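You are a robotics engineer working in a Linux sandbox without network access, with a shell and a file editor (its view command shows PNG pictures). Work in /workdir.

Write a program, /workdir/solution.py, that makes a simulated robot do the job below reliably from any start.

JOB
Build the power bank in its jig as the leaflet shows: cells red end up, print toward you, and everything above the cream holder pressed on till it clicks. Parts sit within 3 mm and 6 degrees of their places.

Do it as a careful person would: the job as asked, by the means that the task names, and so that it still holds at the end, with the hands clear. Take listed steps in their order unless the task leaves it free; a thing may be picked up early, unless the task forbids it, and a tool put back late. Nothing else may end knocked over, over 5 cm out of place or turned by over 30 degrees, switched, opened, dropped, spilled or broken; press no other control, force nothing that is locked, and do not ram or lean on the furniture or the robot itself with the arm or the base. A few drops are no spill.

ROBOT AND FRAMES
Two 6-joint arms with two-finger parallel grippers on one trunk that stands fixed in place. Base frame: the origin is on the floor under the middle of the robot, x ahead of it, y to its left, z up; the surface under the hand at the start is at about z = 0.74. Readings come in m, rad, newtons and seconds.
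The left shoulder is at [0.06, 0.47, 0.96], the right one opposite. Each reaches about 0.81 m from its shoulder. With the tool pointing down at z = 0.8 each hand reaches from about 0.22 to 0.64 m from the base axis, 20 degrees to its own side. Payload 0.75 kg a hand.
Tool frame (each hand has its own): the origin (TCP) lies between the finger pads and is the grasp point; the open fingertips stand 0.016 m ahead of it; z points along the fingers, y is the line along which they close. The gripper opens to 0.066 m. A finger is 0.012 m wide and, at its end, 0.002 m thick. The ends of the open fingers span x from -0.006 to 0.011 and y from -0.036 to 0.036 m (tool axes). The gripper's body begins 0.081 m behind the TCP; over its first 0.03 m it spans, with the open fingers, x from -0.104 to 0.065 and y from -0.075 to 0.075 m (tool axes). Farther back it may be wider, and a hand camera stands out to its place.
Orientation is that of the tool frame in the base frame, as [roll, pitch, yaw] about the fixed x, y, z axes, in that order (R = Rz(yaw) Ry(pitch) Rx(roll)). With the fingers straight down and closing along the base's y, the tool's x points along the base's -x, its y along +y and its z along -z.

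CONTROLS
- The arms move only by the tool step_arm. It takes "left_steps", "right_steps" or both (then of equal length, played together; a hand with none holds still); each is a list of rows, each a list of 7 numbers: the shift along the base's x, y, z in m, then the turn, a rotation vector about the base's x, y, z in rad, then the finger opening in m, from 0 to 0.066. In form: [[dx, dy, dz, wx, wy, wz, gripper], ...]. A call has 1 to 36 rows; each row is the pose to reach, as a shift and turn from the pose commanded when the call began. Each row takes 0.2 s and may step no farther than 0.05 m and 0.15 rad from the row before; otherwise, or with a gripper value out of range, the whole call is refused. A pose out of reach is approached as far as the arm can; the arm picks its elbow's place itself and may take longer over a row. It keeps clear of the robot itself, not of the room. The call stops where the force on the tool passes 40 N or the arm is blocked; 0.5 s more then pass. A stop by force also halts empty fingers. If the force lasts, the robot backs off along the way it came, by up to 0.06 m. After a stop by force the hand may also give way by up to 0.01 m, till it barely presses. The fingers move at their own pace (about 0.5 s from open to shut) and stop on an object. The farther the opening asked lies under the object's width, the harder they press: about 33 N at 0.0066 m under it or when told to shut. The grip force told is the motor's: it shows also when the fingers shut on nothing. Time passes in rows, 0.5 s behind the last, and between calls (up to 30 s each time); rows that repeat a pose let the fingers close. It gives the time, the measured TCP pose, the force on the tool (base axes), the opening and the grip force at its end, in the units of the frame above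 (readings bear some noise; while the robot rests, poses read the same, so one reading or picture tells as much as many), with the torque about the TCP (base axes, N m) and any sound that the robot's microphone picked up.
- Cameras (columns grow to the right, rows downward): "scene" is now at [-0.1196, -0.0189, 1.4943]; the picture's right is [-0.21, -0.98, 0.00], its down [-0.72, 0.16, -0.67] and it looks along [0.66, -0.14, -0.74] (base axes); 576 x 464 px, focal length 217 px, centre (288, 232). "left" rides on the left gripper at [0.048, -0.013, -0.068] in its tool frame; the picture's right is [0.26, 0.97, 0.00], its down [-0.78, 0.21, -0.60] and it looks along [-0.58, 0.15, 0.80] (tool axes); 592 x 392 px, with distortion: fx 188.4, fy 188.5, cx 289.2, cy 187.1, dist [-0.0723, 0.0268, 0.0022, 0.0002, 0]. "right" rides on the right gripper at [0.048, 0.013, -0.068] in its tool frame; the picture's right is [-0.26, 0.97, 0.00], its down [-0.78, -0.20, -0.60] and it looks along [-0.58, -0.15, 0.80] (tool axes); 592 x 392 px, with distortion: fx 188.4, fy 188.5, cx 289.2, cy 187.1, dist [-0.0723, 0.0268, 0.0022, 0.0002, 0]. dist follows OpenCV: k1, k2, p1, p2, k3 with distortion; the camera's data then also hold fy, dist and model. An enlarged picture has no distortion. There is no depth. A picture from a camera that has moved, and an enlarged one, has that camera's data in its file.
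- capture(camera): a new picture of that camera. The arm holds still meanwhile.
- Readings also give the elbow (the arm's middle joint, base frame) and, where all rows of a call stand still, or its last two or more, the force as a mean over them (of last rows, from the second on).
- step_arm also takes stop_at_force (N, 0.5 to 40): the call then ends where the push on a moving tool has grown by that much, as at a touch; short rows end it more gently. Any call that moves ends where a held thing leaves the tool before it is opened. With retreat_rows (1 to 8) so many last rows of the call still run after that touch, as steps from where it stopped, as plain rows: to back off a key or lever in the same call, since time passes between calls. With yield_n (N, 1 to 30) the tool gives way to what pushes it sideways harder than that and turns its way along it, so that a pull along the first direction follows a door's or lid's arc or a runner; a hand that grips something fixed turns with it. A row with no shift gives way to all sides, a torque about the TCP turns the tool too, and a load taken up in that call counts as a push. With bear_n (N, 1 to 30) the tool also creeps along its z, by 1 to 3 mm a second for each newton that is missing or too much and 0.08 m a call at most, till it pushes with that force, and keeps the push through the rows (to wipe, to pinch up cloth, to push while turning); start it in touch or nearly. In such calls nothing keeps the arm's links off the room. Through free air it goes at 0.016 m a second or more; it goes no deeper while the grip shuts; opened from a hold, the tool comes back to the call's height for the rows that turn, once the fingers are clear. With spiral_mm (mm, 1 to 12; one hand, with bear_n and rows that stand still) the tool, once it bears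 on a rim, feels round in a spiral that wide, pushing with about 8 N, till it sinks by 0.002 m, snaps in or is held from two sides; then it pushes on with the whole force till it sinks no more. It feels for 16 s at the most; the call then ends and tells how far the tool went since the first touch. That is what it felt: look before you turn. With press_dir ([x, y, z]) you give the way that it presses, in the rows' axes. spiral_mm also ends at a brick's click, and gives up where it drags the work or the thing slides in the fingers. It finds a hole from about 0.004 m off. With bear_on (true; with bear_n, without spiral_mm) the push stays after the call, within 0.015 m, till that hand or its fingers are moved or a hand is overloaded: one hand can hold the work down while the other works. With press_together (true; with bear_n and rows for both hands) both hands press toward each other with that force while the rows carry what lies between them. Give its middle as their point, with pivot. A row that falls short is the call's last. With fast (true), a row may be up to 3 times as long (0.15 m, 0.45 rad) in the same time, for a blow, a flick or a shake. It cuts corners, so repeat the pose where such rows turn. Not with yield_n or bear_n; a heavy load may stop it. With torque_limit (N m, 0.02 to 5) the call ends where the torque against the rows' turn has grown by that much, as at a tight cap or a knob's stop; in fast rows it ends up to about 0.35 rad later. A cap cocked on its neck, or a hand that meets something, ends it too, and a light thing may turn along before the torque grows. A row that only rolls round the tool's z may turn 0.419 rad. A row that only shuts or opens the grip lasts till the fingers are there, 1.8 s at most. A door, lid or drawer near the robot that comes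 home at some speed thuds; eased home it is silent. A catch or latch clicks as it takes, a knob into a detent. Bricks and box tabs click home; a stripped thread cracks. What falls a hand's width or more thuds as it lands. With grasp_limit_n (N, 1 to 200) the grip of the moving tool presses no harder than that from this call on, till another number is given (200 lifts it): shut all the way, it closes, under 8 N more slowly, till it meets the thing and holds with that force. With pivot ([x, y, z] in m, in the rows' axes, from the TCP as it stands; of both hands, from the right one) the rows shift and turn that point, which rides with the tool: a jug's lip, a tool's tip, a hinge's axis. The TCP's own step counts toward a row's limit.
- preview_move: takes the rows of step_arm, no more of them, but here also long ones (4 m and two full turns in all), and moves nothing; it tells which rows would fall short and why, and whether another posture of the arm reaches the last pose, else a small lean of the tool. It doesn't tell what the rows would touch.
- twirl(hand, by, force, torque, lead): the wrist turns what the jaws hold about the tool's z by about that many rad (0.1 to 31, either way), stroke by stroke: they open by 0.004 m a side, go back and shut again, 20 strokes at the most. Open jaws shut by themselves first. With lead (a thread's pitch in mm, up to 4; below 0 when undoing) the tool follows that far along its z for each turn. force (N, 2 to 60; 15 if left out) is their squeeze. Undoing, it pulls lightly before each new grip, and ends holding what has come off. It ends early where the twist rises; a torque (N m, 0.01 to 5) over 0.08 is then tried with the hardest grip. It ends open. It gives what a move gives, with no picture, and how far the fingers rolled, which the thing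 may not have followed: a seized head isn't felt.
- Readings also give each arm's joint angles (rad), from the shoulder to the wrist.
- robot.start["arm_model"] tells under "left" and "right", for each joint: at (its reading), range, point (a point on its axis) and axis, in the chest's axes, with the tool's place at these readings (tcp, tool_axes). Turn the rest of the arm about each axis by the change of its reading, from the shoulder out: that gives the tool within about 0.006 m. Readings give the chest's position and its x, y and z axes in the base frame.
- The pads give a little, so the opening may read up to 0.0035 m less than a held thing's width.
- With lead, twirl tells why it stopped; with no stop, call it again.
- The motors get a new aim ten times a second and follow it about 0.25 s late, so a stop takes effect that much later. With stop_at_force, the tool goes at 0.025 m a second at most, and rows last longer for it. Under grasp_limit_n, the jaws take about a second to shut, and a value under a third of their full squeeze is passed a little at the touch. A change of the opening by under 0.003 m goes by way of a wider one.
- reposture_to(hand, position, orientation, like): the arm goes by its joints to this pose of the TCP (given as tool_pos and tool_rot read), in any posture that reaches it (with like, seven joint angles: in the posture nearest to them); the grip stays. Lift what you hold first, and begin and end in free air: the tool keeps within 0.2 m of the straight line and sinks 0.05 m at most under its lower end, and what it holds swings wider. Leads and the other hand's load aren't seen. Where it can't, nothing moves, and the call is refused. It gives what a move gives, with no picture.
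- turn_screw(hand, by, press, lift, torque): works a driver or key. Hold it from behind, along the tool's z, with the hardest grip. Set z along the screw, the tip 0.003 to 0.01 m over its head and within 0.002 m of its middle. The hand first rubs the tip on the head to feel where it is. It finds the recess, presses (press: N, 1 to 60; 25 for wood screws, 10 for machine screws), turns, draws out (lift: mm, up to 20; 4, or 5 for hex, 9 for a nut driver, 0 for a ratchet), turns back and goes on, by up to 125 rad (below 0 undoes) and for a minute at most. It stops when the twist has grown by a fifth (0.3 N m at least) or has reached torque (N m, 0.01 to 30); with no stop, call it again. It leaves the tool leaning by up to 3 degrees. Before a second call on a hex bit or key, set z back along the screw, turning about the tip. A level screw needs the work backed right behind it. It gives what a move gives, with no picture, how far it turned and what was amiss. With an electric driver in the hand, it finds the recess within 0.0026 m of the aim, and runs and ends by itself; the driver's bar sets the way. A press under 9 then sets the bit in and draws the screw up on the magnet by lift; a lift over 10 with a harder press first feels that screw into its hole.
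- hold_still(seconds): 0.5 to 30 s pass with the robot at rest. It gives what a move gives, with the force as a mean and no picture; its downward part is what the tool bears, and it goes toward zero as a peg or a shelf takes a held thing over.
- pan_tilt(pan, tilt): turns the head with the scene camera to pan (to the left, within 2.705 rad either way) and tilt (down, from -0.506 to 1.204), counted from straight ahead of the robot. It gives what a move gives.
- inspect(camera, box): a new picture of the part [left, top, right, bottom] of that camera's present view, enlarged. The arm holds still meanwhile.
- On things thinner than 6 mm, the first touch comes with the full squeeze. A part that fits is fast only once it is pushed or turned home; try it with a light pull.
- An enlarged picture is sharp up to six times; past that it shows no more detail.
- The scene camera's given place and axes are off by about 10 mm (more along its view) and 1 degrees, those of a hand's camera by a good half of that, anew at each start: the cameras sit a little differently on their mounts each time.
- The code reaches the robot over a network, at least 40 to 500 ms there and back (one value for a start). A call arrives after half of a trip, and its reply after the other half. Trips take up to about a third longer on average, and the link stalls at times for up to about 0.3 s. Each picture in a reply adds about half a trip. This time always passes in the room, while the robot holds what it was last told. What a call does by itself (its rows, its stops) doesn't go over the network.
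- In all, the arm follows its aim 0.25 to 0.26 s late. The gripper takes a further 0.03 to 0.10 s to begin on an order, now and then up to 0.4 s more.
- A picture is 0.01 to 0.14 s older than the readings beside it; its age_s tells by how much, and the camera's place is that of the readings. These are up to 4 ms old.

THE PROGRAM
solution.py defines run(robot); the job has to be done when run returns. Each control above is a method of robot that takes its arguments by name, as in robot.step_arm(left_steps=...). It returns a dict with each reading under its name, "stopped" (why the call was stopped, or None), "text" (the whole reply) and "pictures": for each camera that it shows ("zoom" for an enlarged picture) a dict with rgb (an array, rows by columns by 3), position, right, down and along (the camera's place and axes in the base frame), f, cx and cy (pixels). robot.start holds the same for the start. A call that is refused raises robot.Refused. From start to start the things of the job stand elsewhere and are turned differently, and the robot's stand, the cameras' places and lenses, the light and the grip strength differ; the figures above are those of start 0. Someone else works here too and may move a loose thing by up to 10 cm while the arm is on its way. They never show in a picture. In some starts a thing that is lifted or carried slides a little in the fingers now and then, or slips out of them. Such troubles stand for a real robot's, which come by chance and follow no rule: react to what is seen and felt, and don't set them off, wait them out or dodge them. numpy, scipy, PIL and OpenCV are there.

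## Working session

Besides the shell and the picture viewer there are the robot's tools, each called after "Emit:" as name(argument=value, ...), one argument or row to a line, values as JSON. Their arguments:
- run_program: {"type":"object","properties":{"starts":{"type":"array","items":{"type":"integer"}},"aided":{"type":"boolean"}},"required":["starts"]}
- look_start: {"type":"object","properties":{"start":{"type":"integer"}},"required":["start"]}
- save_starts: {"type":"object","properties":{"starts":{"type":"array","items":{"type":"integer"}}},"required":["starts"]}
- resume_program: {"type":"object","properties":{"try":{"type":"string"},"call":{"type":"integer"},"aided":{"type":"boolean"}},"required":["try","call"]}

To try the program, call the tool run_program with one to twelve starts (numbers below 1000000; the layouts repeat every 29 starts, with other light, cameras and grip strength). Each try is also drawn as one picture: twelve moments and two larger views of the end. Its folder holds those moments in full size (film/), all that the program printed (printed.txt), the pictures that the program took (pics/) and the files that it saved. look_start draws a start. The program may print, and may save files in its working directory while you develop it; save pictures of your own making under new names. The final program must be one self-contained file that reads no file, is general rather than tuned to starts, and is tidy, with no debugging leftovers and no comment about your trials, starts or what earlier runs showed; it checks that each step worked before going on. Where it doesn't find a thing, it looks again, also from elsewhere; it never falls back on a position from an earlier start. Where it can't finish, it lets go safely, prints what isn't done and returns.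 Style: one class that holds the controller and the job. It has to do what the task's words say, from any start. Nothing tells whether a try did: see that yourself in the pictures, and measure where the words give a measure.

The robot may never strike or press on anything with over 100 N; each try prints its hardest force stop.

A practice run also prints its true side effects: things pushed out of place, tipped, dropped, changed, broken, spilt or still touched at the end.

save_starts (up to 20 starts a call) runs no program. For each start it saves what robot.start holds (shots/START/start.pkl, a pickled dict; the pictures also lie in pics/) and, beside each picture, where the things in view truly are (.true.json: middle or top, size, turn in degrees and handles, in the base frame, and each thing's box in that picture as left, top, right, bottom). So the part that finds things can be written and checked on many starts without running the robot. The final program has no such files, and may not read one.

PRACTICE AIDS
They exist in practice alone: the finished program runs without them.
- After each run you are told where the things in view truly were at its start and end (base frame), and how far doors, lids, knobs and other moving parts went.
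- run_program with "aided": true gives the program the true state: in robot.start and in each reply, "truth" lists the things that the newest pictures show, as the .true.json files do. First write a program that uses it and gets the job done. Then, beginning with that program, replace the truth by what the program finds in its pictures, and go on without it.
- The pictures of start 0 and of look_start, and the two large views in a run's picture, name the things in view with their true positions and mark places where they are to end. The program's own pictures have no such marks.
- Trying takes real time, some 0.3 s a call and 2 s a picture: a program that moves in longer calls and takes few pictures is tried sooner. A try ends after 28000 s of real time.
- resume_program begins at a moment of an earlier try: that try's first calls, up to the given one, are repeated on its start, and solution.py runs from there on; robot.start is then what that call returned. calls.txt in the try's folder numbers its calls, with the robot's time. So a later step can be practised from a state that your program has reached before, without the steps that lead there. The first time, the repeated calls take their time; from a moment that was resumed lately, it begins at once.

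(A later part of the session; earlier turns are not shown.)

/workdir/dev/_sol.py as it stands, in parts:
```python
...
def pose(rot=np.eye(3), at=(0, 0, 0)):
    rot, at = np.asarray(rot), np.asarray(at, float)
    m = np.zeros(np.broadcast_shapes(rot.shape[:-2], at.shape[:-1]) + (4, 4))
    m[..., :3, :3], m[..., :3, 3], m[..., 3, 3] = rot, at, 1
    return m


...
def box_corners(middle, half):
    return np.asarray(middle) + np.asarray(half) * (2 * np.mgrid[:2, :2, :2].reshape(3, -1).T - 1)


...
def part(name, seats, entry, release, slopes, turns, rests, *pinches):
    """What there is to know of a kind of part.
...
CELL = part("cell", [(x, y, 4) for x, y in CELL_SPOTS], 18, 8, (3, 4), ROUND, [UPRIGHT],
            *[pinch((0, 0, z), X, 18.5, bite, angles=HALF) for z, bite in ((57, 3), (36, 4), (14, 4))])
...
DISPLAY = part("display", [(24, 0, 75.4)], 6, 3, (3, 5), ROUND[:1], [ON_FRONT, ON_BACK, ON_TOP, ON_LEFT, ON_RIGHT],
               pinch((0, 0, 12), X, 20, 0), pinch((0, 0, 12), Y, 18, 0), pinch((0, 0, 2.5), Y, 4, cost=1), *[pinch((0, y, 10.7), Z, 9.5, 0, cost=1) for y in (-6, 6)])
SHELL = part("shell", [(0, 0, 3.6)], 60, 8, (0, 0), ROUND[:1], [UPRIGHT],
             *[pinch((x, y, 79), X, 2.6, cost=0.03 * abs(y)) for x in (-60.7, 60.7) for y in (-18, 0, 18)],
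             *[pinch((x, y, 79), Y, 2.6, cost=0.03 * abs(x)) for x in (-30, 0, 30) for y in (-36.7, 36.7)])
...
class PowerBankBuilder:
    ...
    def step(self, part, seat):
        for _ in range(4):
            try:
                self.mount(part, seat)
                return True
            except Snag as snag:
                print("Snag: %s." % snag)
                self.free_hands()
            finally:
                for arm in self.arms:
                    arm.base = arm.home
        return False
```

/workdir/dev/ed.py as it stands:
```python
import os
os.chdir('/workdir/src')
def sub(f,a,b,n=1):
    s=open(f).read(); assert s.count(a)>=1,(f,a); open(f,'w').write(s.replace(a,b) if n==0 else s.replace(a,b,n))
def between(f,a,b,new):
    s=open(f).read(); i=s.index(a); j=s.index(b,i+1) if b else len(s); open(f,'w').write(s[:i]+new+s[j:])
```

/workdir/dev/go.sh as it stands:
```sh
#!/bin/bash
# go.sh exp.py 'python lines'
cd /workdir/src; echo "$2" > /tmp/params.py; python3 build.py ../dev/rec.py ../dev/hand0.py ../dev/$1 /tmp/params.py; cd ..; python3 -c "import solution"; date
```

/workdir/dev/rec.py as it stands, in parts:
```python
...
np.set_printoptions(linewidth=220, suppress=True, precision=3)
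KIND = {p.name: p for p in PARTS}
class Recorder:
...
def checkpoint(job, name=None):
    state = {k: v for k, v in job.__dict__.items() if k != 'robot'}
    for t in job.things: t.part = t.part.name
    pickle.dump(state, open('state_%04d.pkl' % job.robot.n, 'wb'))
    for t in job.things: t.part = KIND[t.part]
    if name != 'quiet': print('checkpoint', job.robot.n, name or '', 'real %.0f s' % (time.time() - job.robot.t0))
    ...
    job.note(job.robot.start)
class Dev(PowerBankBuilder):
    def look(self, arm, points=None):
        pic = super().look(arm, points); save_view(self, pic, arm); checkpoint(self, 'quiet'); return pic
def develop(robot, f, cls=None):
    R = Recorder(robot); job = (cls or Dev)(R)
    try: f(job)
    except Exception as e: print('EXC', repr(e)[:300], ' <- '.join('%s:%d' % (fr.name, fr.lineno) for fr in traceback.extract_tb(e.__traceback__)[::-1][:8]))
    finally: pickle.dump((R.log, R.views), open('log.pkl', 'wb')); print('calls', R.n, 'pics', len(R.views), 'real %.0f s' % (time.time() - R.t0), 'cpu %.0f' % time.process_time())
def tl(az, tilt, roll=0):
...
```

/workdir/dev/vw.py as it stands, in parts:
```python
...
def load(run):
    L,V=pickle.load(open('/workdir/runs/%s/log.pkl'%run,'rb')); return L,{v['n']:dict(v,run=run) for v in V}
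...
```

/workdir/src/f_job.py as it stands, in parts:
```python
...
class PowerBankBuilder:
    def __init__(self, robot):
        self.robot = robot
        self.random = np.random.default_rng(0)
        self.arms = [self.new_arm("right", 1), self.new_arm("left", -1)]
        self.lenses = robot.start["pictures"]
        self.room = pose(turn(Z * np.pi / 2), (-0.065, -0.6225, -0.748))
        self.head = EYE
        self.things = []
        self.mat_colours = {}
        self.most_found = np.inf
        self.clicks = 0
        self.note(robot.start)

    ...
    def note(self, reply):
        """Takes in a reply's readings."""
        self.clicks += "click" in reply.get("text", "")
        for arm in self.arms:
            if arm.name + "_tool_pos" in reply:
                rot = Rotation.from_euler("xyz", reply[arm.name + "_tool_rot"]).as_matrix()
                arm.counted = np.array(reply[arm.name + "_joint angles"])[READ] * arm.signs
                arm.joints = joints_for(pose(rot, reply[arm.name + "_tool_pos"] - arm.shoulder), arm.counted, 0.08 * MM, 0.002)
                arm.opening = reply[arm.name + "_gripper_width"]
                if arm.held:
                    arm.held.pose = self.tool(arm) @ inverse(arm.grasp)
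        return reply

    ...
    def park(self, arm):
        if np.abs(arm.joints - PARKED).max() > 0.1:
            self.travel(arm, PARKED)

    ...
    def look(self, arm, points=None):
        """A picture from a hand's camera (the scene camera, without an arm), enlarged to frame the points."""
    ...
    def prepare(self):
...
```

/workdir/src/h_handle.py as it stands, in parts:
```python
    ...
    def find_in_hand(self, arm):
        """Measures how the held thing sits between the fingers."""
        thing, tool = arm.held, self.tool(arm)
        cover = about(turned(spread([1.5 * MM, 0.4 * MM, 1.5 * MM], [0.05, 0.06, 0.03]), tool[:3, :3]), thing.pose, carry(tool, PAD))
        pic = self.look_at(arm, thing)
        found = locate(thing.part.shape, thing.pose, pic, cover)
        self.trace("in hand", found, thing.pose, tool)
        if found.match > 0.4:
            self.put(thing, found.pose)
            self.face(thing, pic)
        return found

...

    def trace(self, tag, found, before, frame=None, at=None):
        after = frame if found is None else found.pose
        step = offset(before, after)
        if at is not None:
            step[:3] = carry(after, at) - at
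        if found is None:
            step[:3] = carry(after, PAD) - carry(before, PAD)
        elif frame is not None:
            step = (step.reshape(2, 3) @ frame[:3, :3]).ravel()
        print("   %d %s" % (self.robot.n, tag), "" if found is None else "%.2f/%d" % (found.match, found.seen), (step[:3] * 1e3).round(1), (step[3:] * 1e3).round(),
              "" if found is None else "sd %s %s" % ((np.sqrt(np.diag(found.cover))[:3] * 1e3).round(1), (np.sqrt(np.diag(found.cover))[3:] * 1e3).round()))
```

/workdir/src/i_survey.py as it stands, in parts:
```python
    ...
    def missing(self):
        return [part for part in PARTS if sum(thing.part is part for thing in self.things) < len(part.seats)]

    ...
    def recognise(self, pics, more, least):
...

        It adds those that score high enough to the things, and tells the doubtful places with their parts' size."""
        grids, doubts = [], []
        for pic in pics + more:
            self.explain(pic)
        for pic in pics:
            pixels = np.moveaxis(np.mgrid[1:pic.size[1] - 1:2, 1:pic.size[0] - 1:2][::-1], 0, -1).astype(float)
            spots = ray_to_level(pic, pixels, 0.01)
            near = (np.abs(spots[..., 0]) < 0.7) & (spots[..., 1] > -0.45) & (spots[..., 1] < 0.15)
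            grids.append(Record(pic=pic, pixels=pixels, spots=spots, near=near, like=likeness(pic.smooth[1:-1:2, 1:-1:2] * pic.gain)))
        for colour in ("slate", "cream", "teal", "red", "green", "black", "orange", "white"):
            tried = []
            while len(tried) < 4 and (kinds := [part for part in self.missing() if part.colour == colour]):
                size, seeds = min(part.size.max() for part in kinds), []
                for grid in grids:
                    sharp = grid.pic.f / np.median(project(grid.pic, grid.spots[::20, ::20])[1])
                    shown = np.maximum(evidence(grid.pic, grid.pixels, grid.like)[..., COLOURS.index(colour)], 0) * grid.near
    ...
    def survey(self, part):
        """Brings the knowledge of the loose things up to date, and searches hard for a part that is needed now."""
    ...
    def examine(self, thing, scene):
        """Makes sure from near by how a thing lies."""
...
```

View /workdir/pics/m1.png

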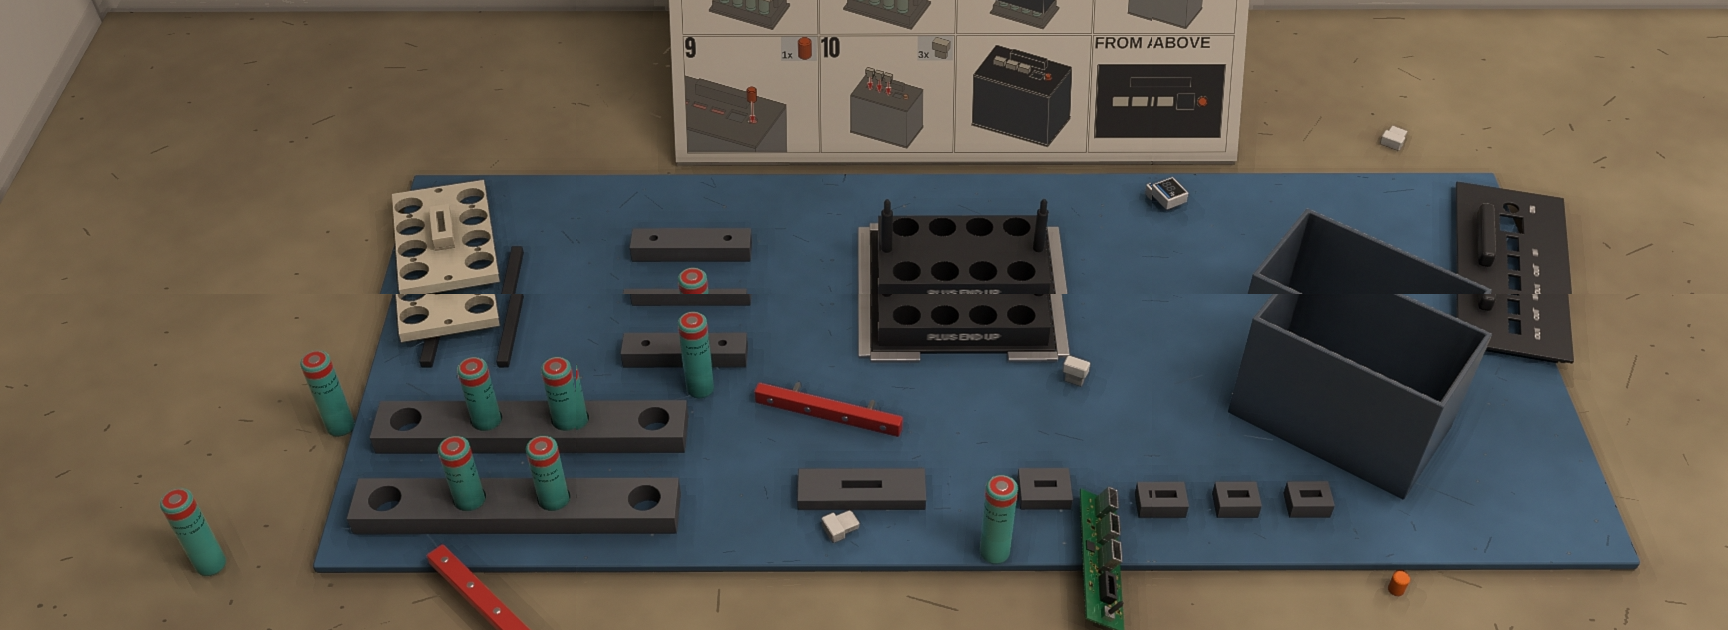

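```bash
cd /workdir; ls shots/1 shots/1/pics; python3 - <<'E'
import json,glob
for s in (0,1,5,9):
    T=json.load(open(glob.glob('shots/%d/pics/*scene*.true.json'%s)[0]))
    T=T if isinstance(T,list) else T.get('things',T)
    print(s)
    for t in T: print('  ',{k:v for k,v in t.items() if k!='box'})
E
```

```text
shots/1:
pics
start.pkl

shots/1/pics:
000_left.json
000_left.png
000_left.true.json
000_right.json
000_right.png
000_right.true.json
000_scene.json
000_scene.png
000_scene.true.json
0
   {'name': 'teal battery cell', 'centre': [0.448, 0.295, 0.78], 'size': [0.018, 0.018, 0.065], 'yaw': 90.0, 'tilt': 0, 'foot_top_z': [0.748, 0.813]}
   {'name': 'teal battery cell', 'centre': [0.448, 0.243, 0.78], 'size': [0.018, 0.018, 0.065], 'yaw': 130.0, 'tilt': 0, 'foot_top_z': [0.748, 0.813]}
   {'name': 'teal battery cell', 'centre': [0.448, 0.191, 0.78], 'size': [0.018, 0.018, 0.065], 'yaw': 170.0, 'tilt': 0, 'foot_top_z': [0.748, 0.813]}
   {'name': 'teal battery cell', 'centre': [0.374, 0.163, 0.772], 'size': [0.018, 0.018, 0.065], 'yaw': 9.0, 'tilt': 0, 'foot_top_z': [0.74, 0.805]}
   {'name': 'teal battery cell', 'centre': [0.546, 0.315, 0.78], 'size': [0.018, 0.018, 0.065], 'yaw': -15.0, 'tilt': 0, 'foot_top_z': [0.748, 0.813]}
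   {'name': 'teal battery cell', 'centre': [0.513, 0.243, 0.78], 'size': [0.018, 0.018, 0.065], 'yaw': -70.0, 'tilt': 0, 'foot_top_z': [0.748, 0.813]}
   {'name': 'teal battery cell', 'centre': [0.513, 0.191, 0.78], 'size': [0.018, 0.018, 0.065], 'yaw': -30.0, 'tilt': 0, 'foot_top_z': [0.748, 0.813]}
   {'name': 'teal battery cell', 'centre': [0.513, 0.139, 0.78], 'size': [0.018, 0.018, 0.065], 'yaw': 10.0, 'tilt': 0, 'foot_top_z': [0.748, 0.813]}
   {'name': 'cream cell holder', 'centre': [0.653, 0.305, 0.762], 'size': [0.114, 0.066, 0.017], 'yaw': 123.0, 'tilt': 9, 'foot_top_z': [0.748, 0.775]}
   {'name': 'red contact rail', 'centre': [0.599, 0.088, 0.76], 'size': [0.1, 0.012, 0.021], 'yaw': -146.0, 'tilt': 0, 'foot_top_z': [0.75, 0.771]}
   {'name': 'red contact rail', 'centre': [0.41, 0.046, 0.754], 'size': [0.1, 0.012, 0.021], 'yaw': 97.0, 'tilt': 90, 'foot_top_z': [0.748, 0.76]}
   {'name': 'green charge board', 'centre': [0.5, 0.022, 0.76], 'size': [0.096, 0.027, 0.025], 'yaw': -90.0, 'tilt': 0, 'foot_top_z': [0.748, 0.773]}
   {'name': 'white charge display', 'centre': [0.501, -0.138, 0.756], 'size': [0.02, 0.018, 0.016], 'yaw': 88.0, 'tilt': 0, 'foot_top_z': [0.748, 0.763]}
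   {'name': 'grey case shell', 'centre': [0.594, -0.244, 0.792], 'size': [0.124, 0.076, 0.088], 'yaw': 44.0, 'tilt': 0, 'foot_top_z': [0.748, 0.836]}
   {'name': 'black case lid', 'centre': [0.376, -0.318, 0.755], 'size': [0.124, 0.076, 0.022], 'yaw': 83.0, 'tilt': 6, 'foot_top_z': [0.739, 0.771]}
   {'name': 'orange button cap', 'centre': [0.453, -0.2, 0.755], 'size': [0.01, 0.01, 0.014], 'yaw': -141.0, 'tilt': 0, 'foot_top_z': [0.748, 0.762]}
1
   {'name': 'teal battery cell', 'centre': [0.415, 0.4, 0.772], 'size': [0.018, 0.018, 0.065], 'yaw': -140.0, 'tilt': 0, 'foot_top_z': [0.74, 0.805]}
   {'name': 'teal battery cell', 'centre': [0.448, 0.243, 0.78], 'size': [0.018, 0.018, 0.065], 'yaw': 130.0, 'tilt': 0, 'foot_top_z': [0.748, 0.813]}
   {'name': 'teal battery cell', 'centre': [0.448, 0.191, 0.78], 'size': [0.018, 0.018, 0.065], 'yaw': 170.0, 'tilt': 0, 'foot_top_z': [0.748, 0.813]}
   {'name': 'teal battery cell', 'centre': [0.417, -0.076, 0.78], 'size': [0.018, 0.018, 0.065], 'yaw': -45.0, 'tilt': 0, 'foot_top_z': [0.748, 0.813]}
   {'name': 'teal battery cell', 'centre': [0.527, 0.346, 0.772], 'size': [0.018, 0.018, 0.065], 'yaw': 31.0, 'tilt': 0, 'foot_top_z': [0.74, 0.805]}
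   {'name': 'teal battery cell', 'centre': [0.513, 0.243, 0.78], 'size': [0.018, 0.018, 0.065], 'yaw': -70.0, 'tilt': 0, 'foot_top_z': [0.748, 0.813]}
   {'name': 'teal battery cell', 'centre': [0.513, 0.191, 0.78], 'size': [0.018, 0.018, 0.065], 'yaw': -30.0, 'tilt': 0, 'foot_top_z': [0.748, 0.813]}
   {'name': 'teal battery cell', 'centre': [0.553, 0.113, 0.78], 'size': [0.018, 0.018, 0.065], 'yaw': 40.0, 'tilt': 0, 'foot_top_z': [0.748, 0.813]}
   {'name': 'cream cell holder', 'centre': [0.65, 0.296, 0.763], 'size': [0.114, 0.066, 0.017], 'yaw': -165.0, 'tilt': 6, 'foot_top_z': [0.748, 0.778]}
   {'name': 'red contact rail', 'centre': [0.376, 0.223, 0.75], 'size': [0.1, 0.012, 0.021], 'yaw': 45.0, 'tilt': 0, 'foot_top_z': [0.74, 0.761]}
   {'name': 'red contact rail', 'centre': [0.535, 0.025, 0.754], 'size': [0.1, 0.012, 0.021], 'yaw': -108.0, 'tilt': 90, 'foot_top_z': [0.748, 0.76]}
   {'name': 'green charge board', 'centre': [0.407, -0.142, 0.759], 'size': [0.096, 0.027, 0.025], 'yaw': 176.0, 'tilt': 30, 'foot_top_z': [0.742, 0.777]}
   {'name': 'white charge display', 'centre': [0.692, -0.215, 0.756], 'size': [0.02, 0.018, 0.016], 'yaw': -153.0, 'tilt': 0, 'foot_top_z': [0.748, 0.763]}
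   {'name': 'grey case shell', 'centre': [0.524, -0.305, 0.792], 'size': [0.124, 0.076, 0.088], 'yaw': 53.0, 'tilt': 0, 'foot_top_z': [0.748, 0.836]}
   {'name': 'black case lid', 'centre': [0.638, -0.45, 0.759], 'size': [0.124, 0.076, 0.022], 'yaw': -14.0, 'tilt': 0, 'foot_top_z': [0.748, 0.77]}
   {'name': 'orange button cap', 'centre': [0.394, -0.314, 0.747], 'size': [0.01, 0.01, 0.014], 'yaw': 145.0, 'tilt': 0, 'foot_top_z': [0.74, 0.754]}
5
   {'name': 'teal battery cell', 'centre': [0.474, 0.35, 0.772], 'size': [0.018, 0.018, 0.065], 'yaw': 130.0, 'tilt': 0, 'foot_top_z': [0.74, 0.805]}
   {'name': 'teal battery cell', 'centre': [0.448, 0.243, 0.78], 'size': [0.018, 0.018, 0.065], 'yaw': 130.0, 'tilt': 0, 'foot_top_z': [0.748, 0.813]}
   {'name': 'teal battery cell', 'centre': [0.448, 0.191, 0.78], 'size': [0.018, 0.018, 0.065], 'yaw': 170.0, 'tilt': 0, 'foot_top_z': [0.748, 0.813]}
   {'name': 'teal battery cell', 'centre': [0.362, 0.122, 0.772], 'size': [0.018, 0.018, 0.065], 'yaw': 93.0, 'tilt': 0, 'foot_top_z': [0.74, 0.805]}
   {'name': 'teal battery cell', 'centre': [0.513, 0.295, 0.78], 'size': [0.018, 0.018, 0.065], 'yaw': -110.0, 'tilt': 0, 'foot_top_z': [0.748, 0.813]}
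   {'name': 'teal battery cell', 'centre': [0.678, 0.276, 0.78], 'size': [0.018, 0.018, 0.065], 'yaw': 30.0, 'tilt': 0, 'foot_top_z': [0.748, 0.813]}
   {'name': 'teal battery cell', 'centre': [0.549, 0.155, 0.78], 'size': [0.018, 0.018, 0.065], 'yaw': 148.0, 'tilt': 0, 'foot_top_z': [0.748, 0.813]}
   {'name': 'teal battery cell', 'centre': [0.513, 0.139, 0.78], 'size': [0.018, 0.018, 0.065], 'yaw': 10.0, 'tilt': 0, 'foot_top_z': [0.748, 0.813]}
   {'name': 'cream cell holder', 'centre': [0.608, 0.27, 0.763], 'size': [0.114, 0.066, 0.017], 'yaw': -90.0, 'tilt': 0, 'foot_top_z': [0.755, 0.772]}
   {'name': 'red contact rail', 'centre': [0.723, 0.193, 0.754], 'size': [0.1, 0.012, 0.021], 'yaw': 144.0, 'tilt': 90, 'foot_top_z': [0.748, 0.76]}
   {'name': 'red contact rail', 'centre': [0.352, 0.176, 0.75], 'size': [0.1, 0.012, 0.021], 'yaw': 152.0, 'tilt': 0, 'foot_top_z': [0.74, 0.761]}
   {'name': 'green charge board', 'centre': [0.523, -0.039, 0.761], 'size': [0.096, 0.027, 0.025], 'yaw': -2.0, 'tilt': 3, 'foot_top_z': [0.746, 0.776]}
   {'name': 'white charge display', 'centre': [0.362, -0.379, 0.748], 'size': [0.02, 0.018, 0.016], 'yaw': 66.0, 'tilt': 180, 'foot_top_z': [0.74, 0.755]}
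   {'name': 'grey case shell', 'centre': [0.556, -0.252, 0.792], 'size': [0.124, 0.076, 0.088], 'yaw': -1.0, 'tilt': 0, 'foot_top_z': [0.748, 0.836]}
   {'name': 'black case lid', 'centre': [0.671, -0.427, 0.759], 'size': [0.124, 0.076, 0.022], 'yaw': -10.0, 'tilt': 0, 'foot_top_z': [0.748, 0.77]}
   {'name': 'orange button cap', 'centre': [0.337, -0.078, 0.747], 'size': [0.01, 0.01, 0.014], 'yaw': 68.0, 'tilt': 0, 'foot_top_z': [0.74, 0.754]}
9
   {'name': 'teal battery cell', 'centre': [0.425, 0.482, 0.772], 'size': [0.018, 0.018, 0.065], 'yaw': -153.0, 'tilt': 0, 'foot_top_z': [0.74, 0.805]}
   {'name': 'teal battery cell', 'centre': [0.448, 0.343, 0.78], 'size': [0.018, 0.018, 0.065], 'yaw': 130.0, 'tilt': 0, 'foot_top_z': [0.748, 0.813]}
   {'name': 'teal battery cell', 'centre': [0.312, 0.25, 0.772], 'size': [0.018, 0.018, 0.065], 'yaw': -66.0, 'tilt': 0, 'foot_top_z': [0.74, 0.805]}
   {'name': 'teal battery cell', 'centre': [0.284, 0.134, 0.772], 'size': [0.018, 0.018, 0.065], 'yaw': -3.0, 'tilt': 0, 'foot_top_z': [0.74, 0.805]}
   {'name': 'teal battery cell', 'centre': [0.593, 0.485, 0.749], 'size': [0.018, 0.018, 0.065], 'yaw': -176.0, 'tilt': 90, 'foot_top_z': [0.737, 0.762]}
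   {'name': 'teal battery cell', 'centre': [0.554, 0.37, 0.78], 'size': [0.018, 0.018, 0.065], 'yaw': -101.0, 'tilt': 0, 'foot_top_z': [0.748, 0.813]}
   {'name': 'teal battery cell', 'centre': [0.562, 0.248, 0.78], 'size': [0.018, 0.018, 0.065], 'yaw': -6.0, 'tilt': 0, 'foot_top_z': [0.748, 0.813]}
   {'name': 'teal battery cell', 'centre': [0.548, 0.213, 0.78], 'size': [0.018, 0.018, 0.065], 'yaw': -95.0, 'tilt': 0, 'foot_top_z': [0.748, 0.813]}
   {'name': 'cream cell holder', 'centre': [0.693, 0.417, 0.756], 'size': [0.114, 0.066, 0.017], 'yaw': -115.0, 'tilt': 0, 'foot_top_z': [0.748, 0.765]}
   {'name': 'red contact rail', 'centre': [0.487, 0.465, 0.756], 'size': [0.1, 0.012, 0.021], 'yaw': 81.0, 'tilt': 174, 'foot_top_z': [0.74, 0.771]}
   {'name': 'red contact rail', 'centre': [0.656, 0.287, 0.754], 'size': [0.1, 0.012, 0.021], 'yaw': -178.0, 'tilt': 90, 'foot_top_z': [0.748, 0.76]}
   {'name': 'green charge board', 'centre': [0.355, 0.115, 0.752], 'size': [0.096, 0.027, 0.025], 'yaw': 77.0, 'tilt': 0, 'foot_top_z': [0.74, 0.765]}
   {'name': 'white charge display', 'centre': [0.706, 0.207, 0.756], 'size': [0.02, 0.018, 0.016], 'yaw': 87.0, 'tilt': 0, 'foot_top_z': [0.748, 0.763]}
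   {'name': 'grey case shell', 'centre': [0.552, -0.144, 0.792], 'size': [0.124, 0.076, 0.088], 'yaw': -37.0, 'tilt': 0, 'foot_top_z': [0.748, 0.836]}
   {'name': 'black case lid', 'centre': [0.55, -0.4, 0.756], 'size': [0.124, 0.076, 0.022], 'yaw': 13.0, 'tilt': 6, 'foot_top_z': [0.739, 0.772]}
   {'name': 'orange button cap', 'centre': [0.452, -0.053, 0.755], 'size': [0.01, 0.01, 0.014], 'yaw': -84.0, 'tilt': 0, 'foot_top_z': [0.748, 0.762]}
```

View /workdir/pics/s1.png

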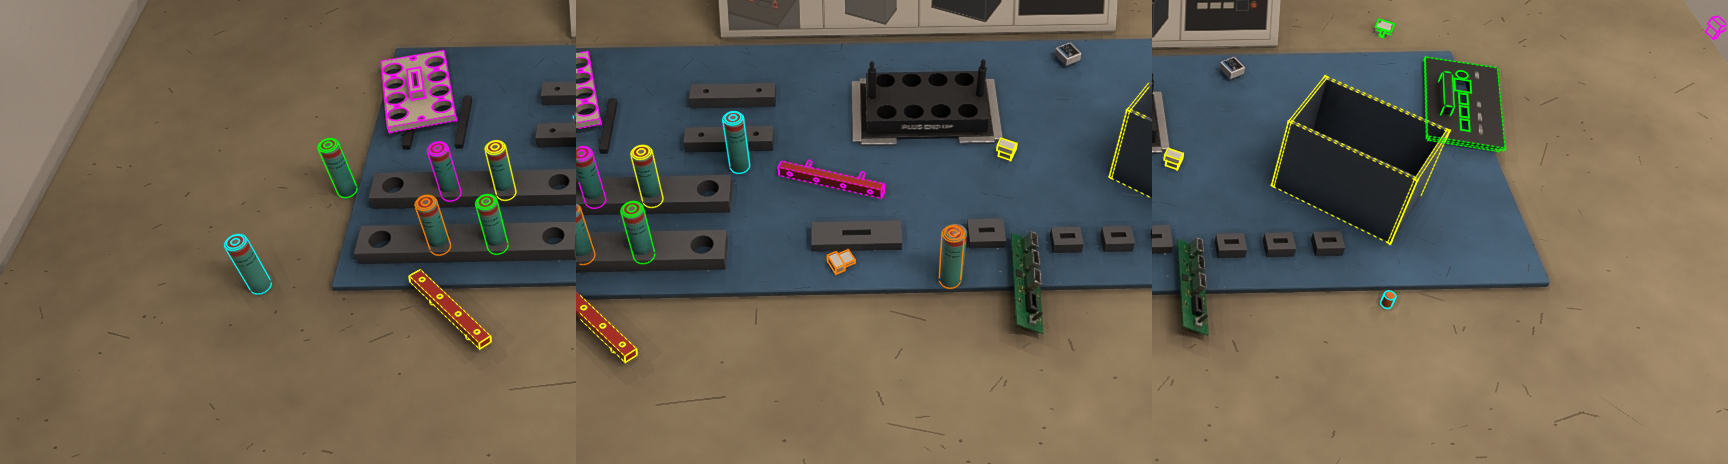

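```bash
cd /workdir/runs; for s in 1 4; do echo "######## $s"; grep -v '^$' 027_start$s/printed.txt | grep -E "==|peck|sunk|SOUND|Snag|seated|  F |press|EXC|STOP|move|pick|calls" | cut -c1-170 | head -90; done
```

```text
######## 1
== holder [ 0.  0. 56.] call 46 real 97
  pick left 7.1 [ 0.259  0.    12.534] 0.013900000000000001
  move left rest 6.2
  pick right 3.1 [ 0.    -0.707 12.793] 0.039799999999999995
  move right seat 1.1
REFUSED reposture_to it found no way there; nothing moved
   peck 0 [0. 0.] 0.7 [-1.7  0.2 20. ] [0.2 0.2 3.7] [-2. -2. -1.] [-12.2, -12.2, 1.8] 
   sunk [ 0.9  0.3 -0.5] [ 0. -1.  0.] [2.9, 1.4, 3.8] 
   seated [-0.4  0.7  0.3  1.7  2.  -0.1]
== rail [ 0. 22. 57.] call 129 real 293
  pick left 11.0 [ 1.414  0.    16.086] 0.012
  move left pass 10.9
REFUSED reposture_to it found no way there; nothing moved
  move right seat 7.9
   peck 0 [0. 0.] 0.9 [-2.4  0.4 10.4] [ 1.1 -0.2  1.1] [ 3.  6. -2.] [-16.5, -5.9, 4.4] 
   sunk [ 1.4 -0.   1.2] [ 1.  5. -1.] [-16.9, -6.5, 4.6] 
    F 6 [ 2.6 -1.5 -9.5] [4.0, 2.5, 10.2]
    F 12 [  4.8  -1.8 -13.8] [-7.4, 2.6, 17.3]
    F 18 [  7.1  -1.5 -17.1] [0.4, 8.1, 27.4]
  STOPPED 175 stopped in row 3 (right hand): the force on the tool passed its limit at 40 N (the readings are from after the stop); the commanded pose is now the measured
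    F 24 [  7.2  -1.3 -13. ] [-17.3, -6.7, 2.2]
   seated [ -0.7   1.2  -6.  -99.5 -11.2  13.4]
   press tilt 49 roll 0 touch [ 0.6  0.5 -1. ]
    F 6 [ 0.5 -2.4 -5.9] [-1.6, -1.7, 8.3]
    F 12 [ 1.1 -3.1 -6. ] [8.9, 6.5, 12.5]
    F 18 [ 1.7 -3.7 -6.2] [10.8, 6.7, 16.7]
    F 24 [ 2.  -4.2 -6.7] [6.9, 4.4, 22.6]
    F 30 [ 2.6 -5.2 -6.2] [15.7, 12.1, 26.9]
   seated [0. 0. 0. 0. 0. 0.]
   press tilt 33 roll 0 touch [-1.6  1.7  0.9]
    F 6 [  4.8  -4.9 -15.1] [1.3, 1.2, 3.8]
    F 12 [  7.8  -7.5 -19.9] [-9.9, -6.0, 8.2]
    F 18 [  8.   -7.6 -20.4] [-0.6, 0.5, 11.6]
    F 24 [  8.5  -7.6 -20.6] [6.1, 5.1, 16.6]
    F 30 [  9.   -7.6 -21. ] [6.0, 5.3, 20.6]
   seated [0. 0. 0. 0. 0. 0.]
   press tilt 41 roll 0 touch [-0.   0.1 -3.9]
    F 6 [ 3.3 -2.7 -9.4] [8.1, 5.0, 5.8]
    F 12 [ 3.7 -3.2 -9.5] [-3.6, -3.5, 10.2]
    F 18 [ 3.9 -3.4 -9.5] [11.5, 9.1, 13.5]
    F 24 [ 4.3 -4.2 -9.3] [4.3, 3.6, 17.7]
    F 30 [ 4.3 -4.4 -9.4] [9.8, 9.5, 23.7]
   seated [0. 0. 0. 0. 0. 0.]
   press tilt 33 roll 0 touch [ 0.5  0.7 -4.2]
    F 6 [  4.8  -4.9 -15. ] [4.3, 1.6, 2.9]
    F 12 [  5.8  -4.1 -16.4] [12.6, 8.6, 7.9]
    F 18 [  6.   -4.2 -16.8] [4.9, 3.4, 11.0]
    F 24 [  6.1  -4.4 -16.8] [14.8, 9.9, 13.6]
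  STOPPED 237 stopped in row 4 (right hand): the force on the tool passed its limit at 40 N (the readings are from after the stop); the commanded pose is now the measured
    F 30 [  6.4  -4.6 -15.2] [-9.1, -5.0, 0.4]
   seated [0. 0. 0. 0. 0. 0.]
== rail [  0. -22.  57.] call 240 real 518
  pick right 12.9 [40.482 -1.932 16.7  ] 0.0088
  move right pass 8.7
  move left pass 5.4
  move right seat 2.7
   peck 0 [0. 0.] 0.8 [-1.6  0.6 10.2] [ 1.2 -0.7  1.9] [ 3.  5. -0.] [-16.6, -7.6, 3.9] 
   sunk [ 1.4 -0.7  1.9] [3. 4. 1.] [-15.9, -7.3, 4.6] 
  SOUND 313 heard snap
    F 6 [ 1.8 -0.1 -3.2] [-1.4, 0.8, 12.8]
    F 12 [ 3.2  0.9 -5.2] [3.9, 6.0, 21.8]
    F 18 [  9.9   0.3 -17.7] [0.7, 8.5, 25.4]
    F 24 [ 12.1   2.7 -20.5] [5.0, 13.4, 33.5]
  SOUND 317 heard pop
   seated [ -1.    0.3  -6.1  30.7  -6.  -50.5]
   press tilt 33 roll 0 touch [-0.4  0.4 -1.9]
    F 6 [ 0.4 -1.1 -2.1] [1.3, 2.2, 7.9]
    F 12 [ 1.2 -1.9 -3.7] [4.1, 3.5, 13.6]
    F 18 [ 2.1 -5.7 -6.1] [0.8, 2.7, 19.7]
    F 24 [  2.3 -11.3 -11.4] [0.5, 3.9, 24.9]
    F 30 [ 20.8 -33.2 -68.9] [-7.0, -2.4, 8.3]
   seated [0. 0. 0. 0. 0. 0.]
   press tilt 25 roll 0 touch [-1.1  0.  -3.9]
    F 6 [  6.3  -5.1 -14.6] [3.1, 2.6, 2.3]
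    F 12 [  9.2  -6.1 -18.4] [3.7, 3.1, 7.2]
    F 18 [ 11.1  -7.9 -21.2] [3.3, 2.7, 11.3]
    F 24 [ 13.2 -11.7 -26.8] [8.1, 6.4, 15.6]
    F 30 [ 13.6 -13.5 -27.4] [-3.7, -1.1, 20.3]
   seated [0. 0. 0. 0. 0. 0.]
   press tilt 33 roll 0 touch [ 0.9  0.5 -3.1]
    F 6 [  6.   -6.  -17.8] [-0.7, -1.9, 2.5]
    F 12 [  7.   -7.4 -20.2] [-2.1, -2.2, 7.9]
    F 18 [  7.6  -8.3 -21.2] [2.6, 2.1, 11.9]
    F 24 [  8.7 -13.3 -23.4] [-1.7, -1.0, 18.8]
    F 30 [  9.3 -15.5 -26.9] [11.7, 9.7, 24.1]
   seated [0. 0. 0. 0. 0. 0.]
   press tilt 25 roll 0 touch [-0.7 -0.5 -2.9]
    F 6 [  6.5  -6.4 -16. ] [-3.2, -2.0, 3.1]
    F 12 [ 10.3  -6.8 -20.6] [-2.7, -1.5, 6.4]
    F 18 [ 10.8  -8.7 -22.4] [10.5, 7.6, 12.7]
######## 4
== holder [ 0.  0. 56.] call 46 real 97
  pick left 6.6 [ 0.   0.  12.5] 0.013900000000000001
  move left rest 6.1
  pick right 3.0 [ 0.    -0.707 12.793] 0.039799999999999995
  move right seat 1.0
REFUSED reposture_to it found no way there; nothing moved
REFUSED reposture_to it found no way there; nothing moved
   peck 0 [0. 0.] 1.0 [-2.5 -0.2 17.1] [0.1 0.9 5.7] [-0.  3.  2.] [-10.7, -10.5, 1.7] 
   sunk [2.1 0.8 1.9] [7. 4. 2.] [3.0, 1.7, 2.3] 
   seated [-0.2 -0.3 -0.5  2.5  1.6 -0.1]
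== rail [ 0. 22. 57.] call 112 real 254
  pick right 35.0 [14.    -1.732 16.7  ] 0.0088
  move right pass 16.4
  move left pass 12.0
Snag: the hands find no place to meet.
EXC Snag("out of the left arm's reach") come_to:1368 <- set_down:1440 <- rest:1454 <- free_hands:1842 <- step:1856 <- exp:1933 <- develop:1903
calls 151 pics 52 real 348 s cpu 45
```

```bash
cd /workdir/runs; for s in 0 1 3 7; do echo "######## $s"; grep -v '^$' 027_start$s/printed.txt | grep -E "==|peck|sunk|SOUND|Snag|EXC|move|pick|calls" | cut -c1-170 | tail -n +6| head -60; done; cat 027_start1/calls.txt | awk '{print $4}' | sort | uniq -c; tail -1 027_start1/calls.txt
```

```text
######## 0
REFUSED reposture_to it found no way there; nothing moved
   peck 0 [0. 0.] 0.8 [-2.1 -0.4 16.7] [ 1.3 -0.2  5.7] [5. 1. 2.] [-1.1, 1.0, 0.5] 
   sunk [ 1.4 -0.4  1.4] [ 2. -0. -0.] [-13.3, -10.4, 5.6] 
== rail [ 0. 22. 57.] call 105 real 201
  pick left 14.5 [40.482 -1.932 16.7  ] 0.0088
  move left pass 13.7
  move right seat 8.8
   peck 0 [0. 0.] 5.0 [ 1.7 -1.  15.9] [ 0.4 -0.6  1.1] [-1.  8.  3.] [-14.6, -5.8, 3.6] 
   sunk [ 1.8 -0.9 -1.6] [4. 2. 2.] [10.3, 3.2, 2.2] 
== rail [  0. -22.  57.] call 218 real 411
  pick right inf [44.  0. 16.] 0.012
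Snag: there is no way to take the rail.
  pick right inf [44.  0. 16.] 0.012
Snag: there is no way to take the rail.
  pick right 31.3 [-42.591   0.174  16.591] 0.012
  move right seat 7.1
   peck 0 [0. 0.] 2.9 [-3.6  1.   6.9] [1.  1.2 1.4] [3. 6. 1.] [-14.3, -6.0, 4.1] 
  SOUND 261 heard snap
   sunk [0.7 1.2 1.3] [-0.  5. -0.] [-10.1, -5.2, 2.5] 
== board [ 0.  0. 66.] call 317 real 586
  pick right 8.6 [ 1.586  0.    16.086] 0.007
  move right pass 8.0
Snag: the fingers missed the board.
  pick right 8.0 [ 3.   0.  15.5] 0.007
  move right pass 7.9
Snag: the hands find no place to meet.
  pick right 8.0 [ 3.   0.  15.5] 0.007
  move right pass 7.9
Snag: the hands find no place to meet.
  pick right 8.0 [ 3.   0.  15.5] 0.007
  move right pass 7.9
  move left pass 4.6
  move right seat 3.3
REFUSED reposture_to it found no way there; nothing moved
   peck 0 [0. 0.] 0.6 [-2.3  0.1 11.5] [ 0.7 -0.1  3.7] [-19.  -6.   2.] [9.8, 11.3, -4.6] 
  SOUND 480 heard snap
   sunk [1.8 0.9 2.9] [ 6. -1.  2.] [-0.6, -0.4, 4.7] 
Snag: the board slipped out of the fingers.
calls 486 pics 119 real 947 s cpu 84
######## 1
REFUSED reposture_to it found no way there; nothing moved
   peck 0 [0. 0.] 0.7 [-1.7  0.2 20. ] [0.2 0.2 3.7] [-2. -2. -1.] [-12.2, -12.2, 1.8] 
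   sunk [ 0.9  0.3 -0.5] [ 0. -1.  0.] [2.9, 1.4, 3.8] 
== rail [ 0. 22. 57.] call 129 real 293
  pick left 11.0 [ 1.414  0.    16.086] 0.012
  move left pass 10.9
REFUSED reposture_to it found no way there; nothing moved
  move right seat 7.9
   peck 0 [0. 0.] 0.9 [-2.4  0.4 10.4] [ 1.1 -0.2  1.1] [ 3.  6. -2.] [-16.5, -5.9, 4.4] 
   sunk [ 1.4 -0.   1.2] [ 1.  5. -1.] [-16.9, -6.5, 4.6] 
== rail [  0. -22.  57.] call 240 real 518
  pick right 12.9 [40.482 -1.932 16.7  ] 0.0088
  move right pass 8.7
  move left pass 5.4
  move right seat 2.7
   peck 0 [0. 0.] 0.8 [-1.6  0.6 10.2] [ 1.2 -0.7  1.9] [ 3.  5. -0.] [-16.6, -7.6, 3.9] 
   sunk [ 1.4 -0.7  1.9] [3. 4. 1.] [-15.9, -7.3, 4.6] 
  SOUND 313 heard snap
  SOUND 317 heard pop
== board [ 0.  0. 66.] call 373 real 831
  pick right 7.9 [ 3.   0.  15.5] 0.007
  move right pass 7.7
  move left pass 4.4
  move right seat 0.9
   peck 0 [0. 0.] 0.8 [-2.1  0.5 13. ] [ 0.9 -0.7  2.1] [-26.  -7.  -1.] [11.4, 11.3, -4.1] 
  SOUND 438 heard snap
   sunk [ 2.  -1.5  0.1] [ 3. -6.  2.] [3.1, 5.0, 5.4] 
  SOUND 440 heard pop
Snag: the board slipped out of the fingers.
Snag: no board is to be seen.
Snag: no board is to be seen.
Snag: no board is to be seen.
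calls 541 pics 155 real 1472 s cpu 154
######## 3
REFUSED reposture_to it found no way there; nothing moved
   peck 0 [0. 0.] 1.6 [-2.1  1.  20.6] [-2.2  0.3  1.8] [-6. -1. -4.] [-11.6, -10.8, 2.0] 
   sunk [-1.6 -0.6 -1. ] [ 7. -2.  3.] [5.6, 7.1, 5.5] 
== rail [ 0. 22. 57.] call 110 real 240
  pick right inf [44.  0. 16.] 0.012
Snag: there is no way to take the rail.
  pick right inf [44.  0. 16.] 0.012
Snag: there is no way to take the rail.
  pick right inf [44.  0. 16.] 0.012
Snag: there is no way to take the rail.
  pick right inf [44.  0. 16.] 0.012
Snag: there is no way to take the rail.
calls 137 pics 55 real 352 s cpu 65
######## 7
REFUSED reposture_to it found no way there; nothing moved
   peck 0 [0. 0.] 1.3 [-1.1  0.7 19.2] [-0.2  0.4  4.1] [-2. -2. -2.] [-10.9, -11.1, 2.5] 
   sunk [-0.2  0.5 -0. ] [-0. -5.  0.] [-5.7, -4.6, 5.9] 
== rail [ 0. 22. 57.] call 111 real 230
  pick left 15.2 [-24.586   0.     16.086] 0.012
  move left pass 13.3
  move right seat 8.1
   peck 0 [0. 0.] 1.0 [-1.2  0.1 12.3] [ 0.6 -0.6 -1.9] [ 3.  7. -1.] [6.3, 3.2, 3.1] 
   sunk [ 0.1  0.1 -3. ] [5. 0. 1.] [-6.0, -2.2, 1.0] 
== rail [  0. -22.  57.] call 221 real 455
  pick left 8.0 [-41.   -2.   16.7] 0.0088
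  move left pass 6.8
  move right seat 1.5
   peck 0 [0. 0.] 0.4 [-1.9 -0.3 10.4] [ 1.5  0.4 -1.1] [3. 4. 0.] [6.7, 1.5, 4.8] 
   sunk [ 0.8  1.2 -0.6] [-0. -1.  1.] [-13.7, -7.5, 1.5] 
== board [ 0.  0. 66.] call 345 real 703
  pick right 8.2 [ 2.     0.    15.768] 0.007
  move right pass 7.7
Snag: the hands find no place to meet.
  pick right 7.9 [ 2.482  0.    15.568] 0.007
  move right pass 7.7
REFUSED reposture_to it found no way there; nothing moved
REFUSED reposture_to it found no way there; nothing moved
Snag: the fingers missed the board.
  pick right 7.9 [ 2.482  0.    15.568] 0.007
  move right pass 7.7
Snag: the fingers missed the board.
REFUSED reposture_to it found no way there; nothing moved
REFUSED reposture_to it found no way there; nothing moved
  pick right 7.9 [ 2.482  0.    15.568] 0.007
  move right pass 7.7
Snag: the fingers missed the board.
calls 531 pics 130 real 1133 s cpu 103
    155 inspect
    163 reposture_to
    223 step_arm
541 879.3 s inspect
```

```bash
cd /workdir/dev; cat ../src/build.py; python3 -c "import pyflakes; print('pyflakes')"; python3 -c "import pylint"; python3 -c "import numba"; python3 - <<'E'
import pickle,collections
for s in (0,1,3,4,7):
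    L,V=pickle.load(open('/workdir/runs/027_start%d/log.pkl'%s,'rb'))
    for e in L:
        if e.get('heard') : print(s,e['n'],repr(e['heard']), [l for l in e['text'].split('\n') if 'heard' in l])
    print(collections.Counter(e['stopped'][:90] for e in L if e.get('stopped')), collections.Counter(e['refused'][:120] for e in L if e.get('refused')))
print(L[100].keys())
print(L[100]['text'])
E
cat sol.py
```

```text
import sys,glob
def source(extra=()):
    out=''
    for f in sorted(glob.glob('/workdir/src/[a-z]_*.py'))+list(extra):
        t=open(f).read().rstrip('\n')+'\n'
        out+=('' if not out else '\n' if t.startswith('    ') else '\n\n')+t
    return out
if __name__=='__main__':
    open('/workdir/solution.py','w').write(source(sys.argv[1:]))
0 261 'snap' ['heard: snap']
0 480 'snap' ['heard: snap']
Counter({'stopped in row 4 (right hand): the force on the tool passed its limit at 48 N (the reading': 1}) Counter({'it found no way there; nothing moved': 2})
1 313 'snap' ['heard: snap']
1 317 'pop' ['heard: pop']
1 438 'snap' ['heard: snap']
1 440 'pop' ['heard: pop']
Counter({'stopped in row 3 (right hand): the force on the tool passed its limit at 40 N (the reading': 1, 'stopped in row 4 (right hand): the force on the tool passed its limit at 40 N (the reading': 1, 'stopped in row 4 (right hand): the held thing left the tool; the commanded pose is now the': 1}) Counter({'it found no way there; nothing moved': 2})
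Counter() Counter({'it found no way there; nothing moved': 1})
Counter() Counter({'it found no way there; nothing moved': 2})
Counter() Counter({'it found no way there; nothing moved': 5})
dict_keys(['stopped', 'text', 'time_s', 'left_tool_pos', 'left_tool_rot', 'left_force', 'left_torque', 'left_gripper_width', 'left_grip_force', 'left_joint angles', 'left_elbow', 'right_tool_pos', 'right_tool_rot', 'right_force', 'right_torque', 'right_gripper_width', 'right_grip_force', 'right_joint angles', 'right_elbow', 'chest position', 'chest axes', 'head pan, tilt', 'call', 'kw', 'n'])
time_s: 156.8
left_tool_pos: [0.317, 0.4306, 1.1412]
left_tool_rot: [3.141, 0.238, 2.987]
left_force: [3.4, -0.6, 2.1]
left_torque: [0.09, -0.01, -0.07]
left_gripper_width: 0.0539
left_grip_force: 0.1
left_joint angles: [0.15, -0.449, 0.0, 1.751, 0.002, 1.6, -0.005]
left_elbow: [-0.0149, 0.4817, 1.2561]
right_tool_pos: [0.5995, -0.0027, 0.9343]
right_tool_rot: [2.807, -1.083, 0.784]
right_force: [-8.5, -8.8, 1.7]
right_torque: [0.03, -0.01, 0.03]
right_gripper_width: 0.039
right_grip_force: 25.2
right_joint angles: [0.813, 0.827, 0.0, 1.068, 1.986, -0.394, 1.14]
right_elbow: [0.2358, -0.2806, 1.1213]
chest position: [0.0001, 0.0, 0.9602]
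chest axes: [[1.0, 0.0, 0.0], [0.0, 1.0, 0.0], [0.0, 0.0, 1.0]]
head pan, tilt: [-0.065, 1.031]
import sys; sys.path.insert(0,'/workdir/src')
import build
open('/workdir/dev/_sol.py','w').write(build.source())
from _sol import *
import _solTraceback (most recent call last):
  File "<string>", line 1, in <module>
    import pyflakes; print('pyflakes')
    ^^^^^^^^^^^^^^^
ModuleNotFoundError: No module named 'pyflakes'
Traceback (most recent call last):
  File "<string>", line 1, in <module>
    import pylint
ModuleNotFoundError: No module named 'pylint'
Traceback (most recent call last):
  File "<string>", line 1, in <module>
    import numba
ModuleNotFoundError: No module named 'numba'
```

```bash
cd /workdir/dev; cat > /tmp/e1.py <<'E'
from ed import *
import re,glob
# mark debug lines
for f in glob.glob('[a-z]_*.py'):
    s=open(f).read().split('\n'); out=[]
    for l in s:
        t=l.strip()
        if (t.startswith('print(') or t.startswith('self.trace(')) and 'Snag: %s' not in t and not l.endswith('#D') and t.endswith(')'): l+='  #D'
        out.append(l)
    open(f,'w').write('\n'.join(out))
s=open('h_handle.py').read(); i=s.index('    def trace('); tr=s[i:]; open('h_handle.py','w').write(s[:i].rstrip('\n')+'\n')
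tr=tr.replace('  #D','')
r=open('../dev/rec.py').read()
r=r.replace("class Dev(PowerBankBuilder):\n","class Dev(PowerBankBuilder):\n"+tr)
r=r.replace("KIND = {","""import builtins
LOG = []
def print(*a, **k):
    with open('log.txt', 'a') as f: builtins.print(*a, **k, file=f)
def tell(*a):
    print(*a); builtins.print(*a)
KIND = {""",1)
r=r.replace("except Exception as e: print('EXC'","except Exception as e: tell('EXC'").replace("print('calls', R.n","tell('calls', R.n")
open('../dev/rec.py','w').write(r)
sub('f_job.py','''self.clicks += "click" in reply.get("text", "")''','''self.sounds += [sound for sound in ("snap", "pop") if sound in (reply.get("heard") or "")]''')
sub('f_job.py','self.clicks = 0','self.sounds = []')
sub('i_survey.py','(np.abs(spots[..., 0]) < 0.7)','(np.abs(spots[..., 0]) < 0.6)')
E
python3 /tmp/e1.py
cat > x10.py <<'E'
def exp(job):
    job.prepare()
    t0 = time.process_time()
    scene = job.survey(CELL)
    tell('found', len(job.things), 'missing', [p.name for p in job.missing()], 'call', job.robot.n, 'cpu %.0f' % (time.process_time() - t0))
    checkpoint(job, 'surveyed')
    for thing in sorted(job.things, key=lambda t: t.pose[0, 3]):
        if thing.part is not CELL or abs(thing.pose[2, 2]) < .9:
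            try: job.examine(thing, scene)
            except Snag as s: tell('Snag', s)
    tell('unfaced', [t.part.name for t in job.things if t.part in (SHELL, DISPLAY) and not t.faced])
    if LEAFLET:
        arm = job.arms[0]
        for a in job.arms: job.park(a)
        for x in (-.1, .1):
            for z in (.08, .24):
                job.look(None, box_corners((x, .13 + z * .2, z), (.11, .0, .07)))
    checkpoint(job, 'end'); os.replace('state_%04d.pkl' % job.robot.n, 'final.pkl')
def run(robot): develop(robot, exp)
E
./go.sh x10.py "LEAFLET=True"; grep -n "#D" ../src/*.py | wc -l; grep -n "print(" ../src/*.py | grep -v "#D"
```

```text
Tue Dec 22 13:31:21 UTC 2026
0
../src/c_zcolour.py:139:        print("   blues", np.round(blues, 2))
../src/c_zcolour.py:146:            print("   contrast %.3f" % contrast)
../src/f_job.py:345:        print(round(self.find_station().match, 2), self.room[:3, 3])
../src/f_job.py:350:            print(arm.name, round(found.match, 2), len(arm.sightings), round(self.adjust(arm).std(), 2))
../src/h_handle.py:59:        print("   opening %.1f for %.1f" % (arm.opening / MM, width / MM))
../src/h_handle.py:130:        print("  chart", chart.values.min(1).round(1))
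../src/h_handle.py:135:                print("  pick", pick.arm.name, round(pick.cost, 1), carry(pick.grasp, PAD) * 1e3, pick.width)
../src/h_handle.py:142:            print("  move", arm.name, move.action, round(move.cost, 1))
../src/h_handle.py:230:            print("   peck", attempt, (aside * 1e3).round(1), round(miss, 1), (np.r_[before] * 1e3).round(1), (np.r_[at, height] * 1e3).round(1), (offset(goal, thing.pose)[3:] * 1e3).round(), reply[arm.name + "_force"], reply.get("sound", ""))
../src/h_handle.py:241:        print("   sunk", (np.r_[foot()] * 1e3).round(1), (offset(goal, thing.pose)[3:] * 1e3).round(), reply[arm.name + "_force"], reply.get("sound", ""))
../src/h_handle.py:254:            print("    F", f, ((carry(self.tool(arm), point) - before) * 1e3).round(1), reply[arm.name + "_force"])
../src/h_handle.py:265:        print("   seated", (offset(seat, thing.pose) * 1e3).round(1))
../src/h_handle.py:282:        print("   press tilt %.0f roll %.0f touch" % (tilt[costs.argmin()] / DEG, roll[costs.argmin()] / DEG), ((carry(self.tool(arm), tip) - point) * 1e3).round(1))
../src/h_handle.py:295:        print("   %d %s" % (self.robot.n, tag), "" if found is None else "%.2f/%d" % (found.match, found.seen), (step[:3] * 1e3).round(1), (step[3:] * 1e3).round(),
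../src/i_survey.py:91:                print("    ", first.name, colour, "%.2f" % strength, (spot * 1e3).round(), "%.2f" % found.score, found.part.name if found.score else "")
../src/i_survey.py:109:                print("   gone", thing.part.name, "%.2f" % check.score)
../src/i_survey.py:132:        print("   examined", part.name, "%.2f" % found.score, (offset(thing.pose, found.pose) * 1e3).round(1), "tilt %.0f" % (np.arccos(found.pose[2, 2]) / DEG))
../src/j_job.py:49:                print("Snag: %s." % snag)Traceback (most recent call last):
  File "/tmp/e1.py", line 1, in <module>
    from ed import *
ModuleNotFoundError: No module named 'ed'
```

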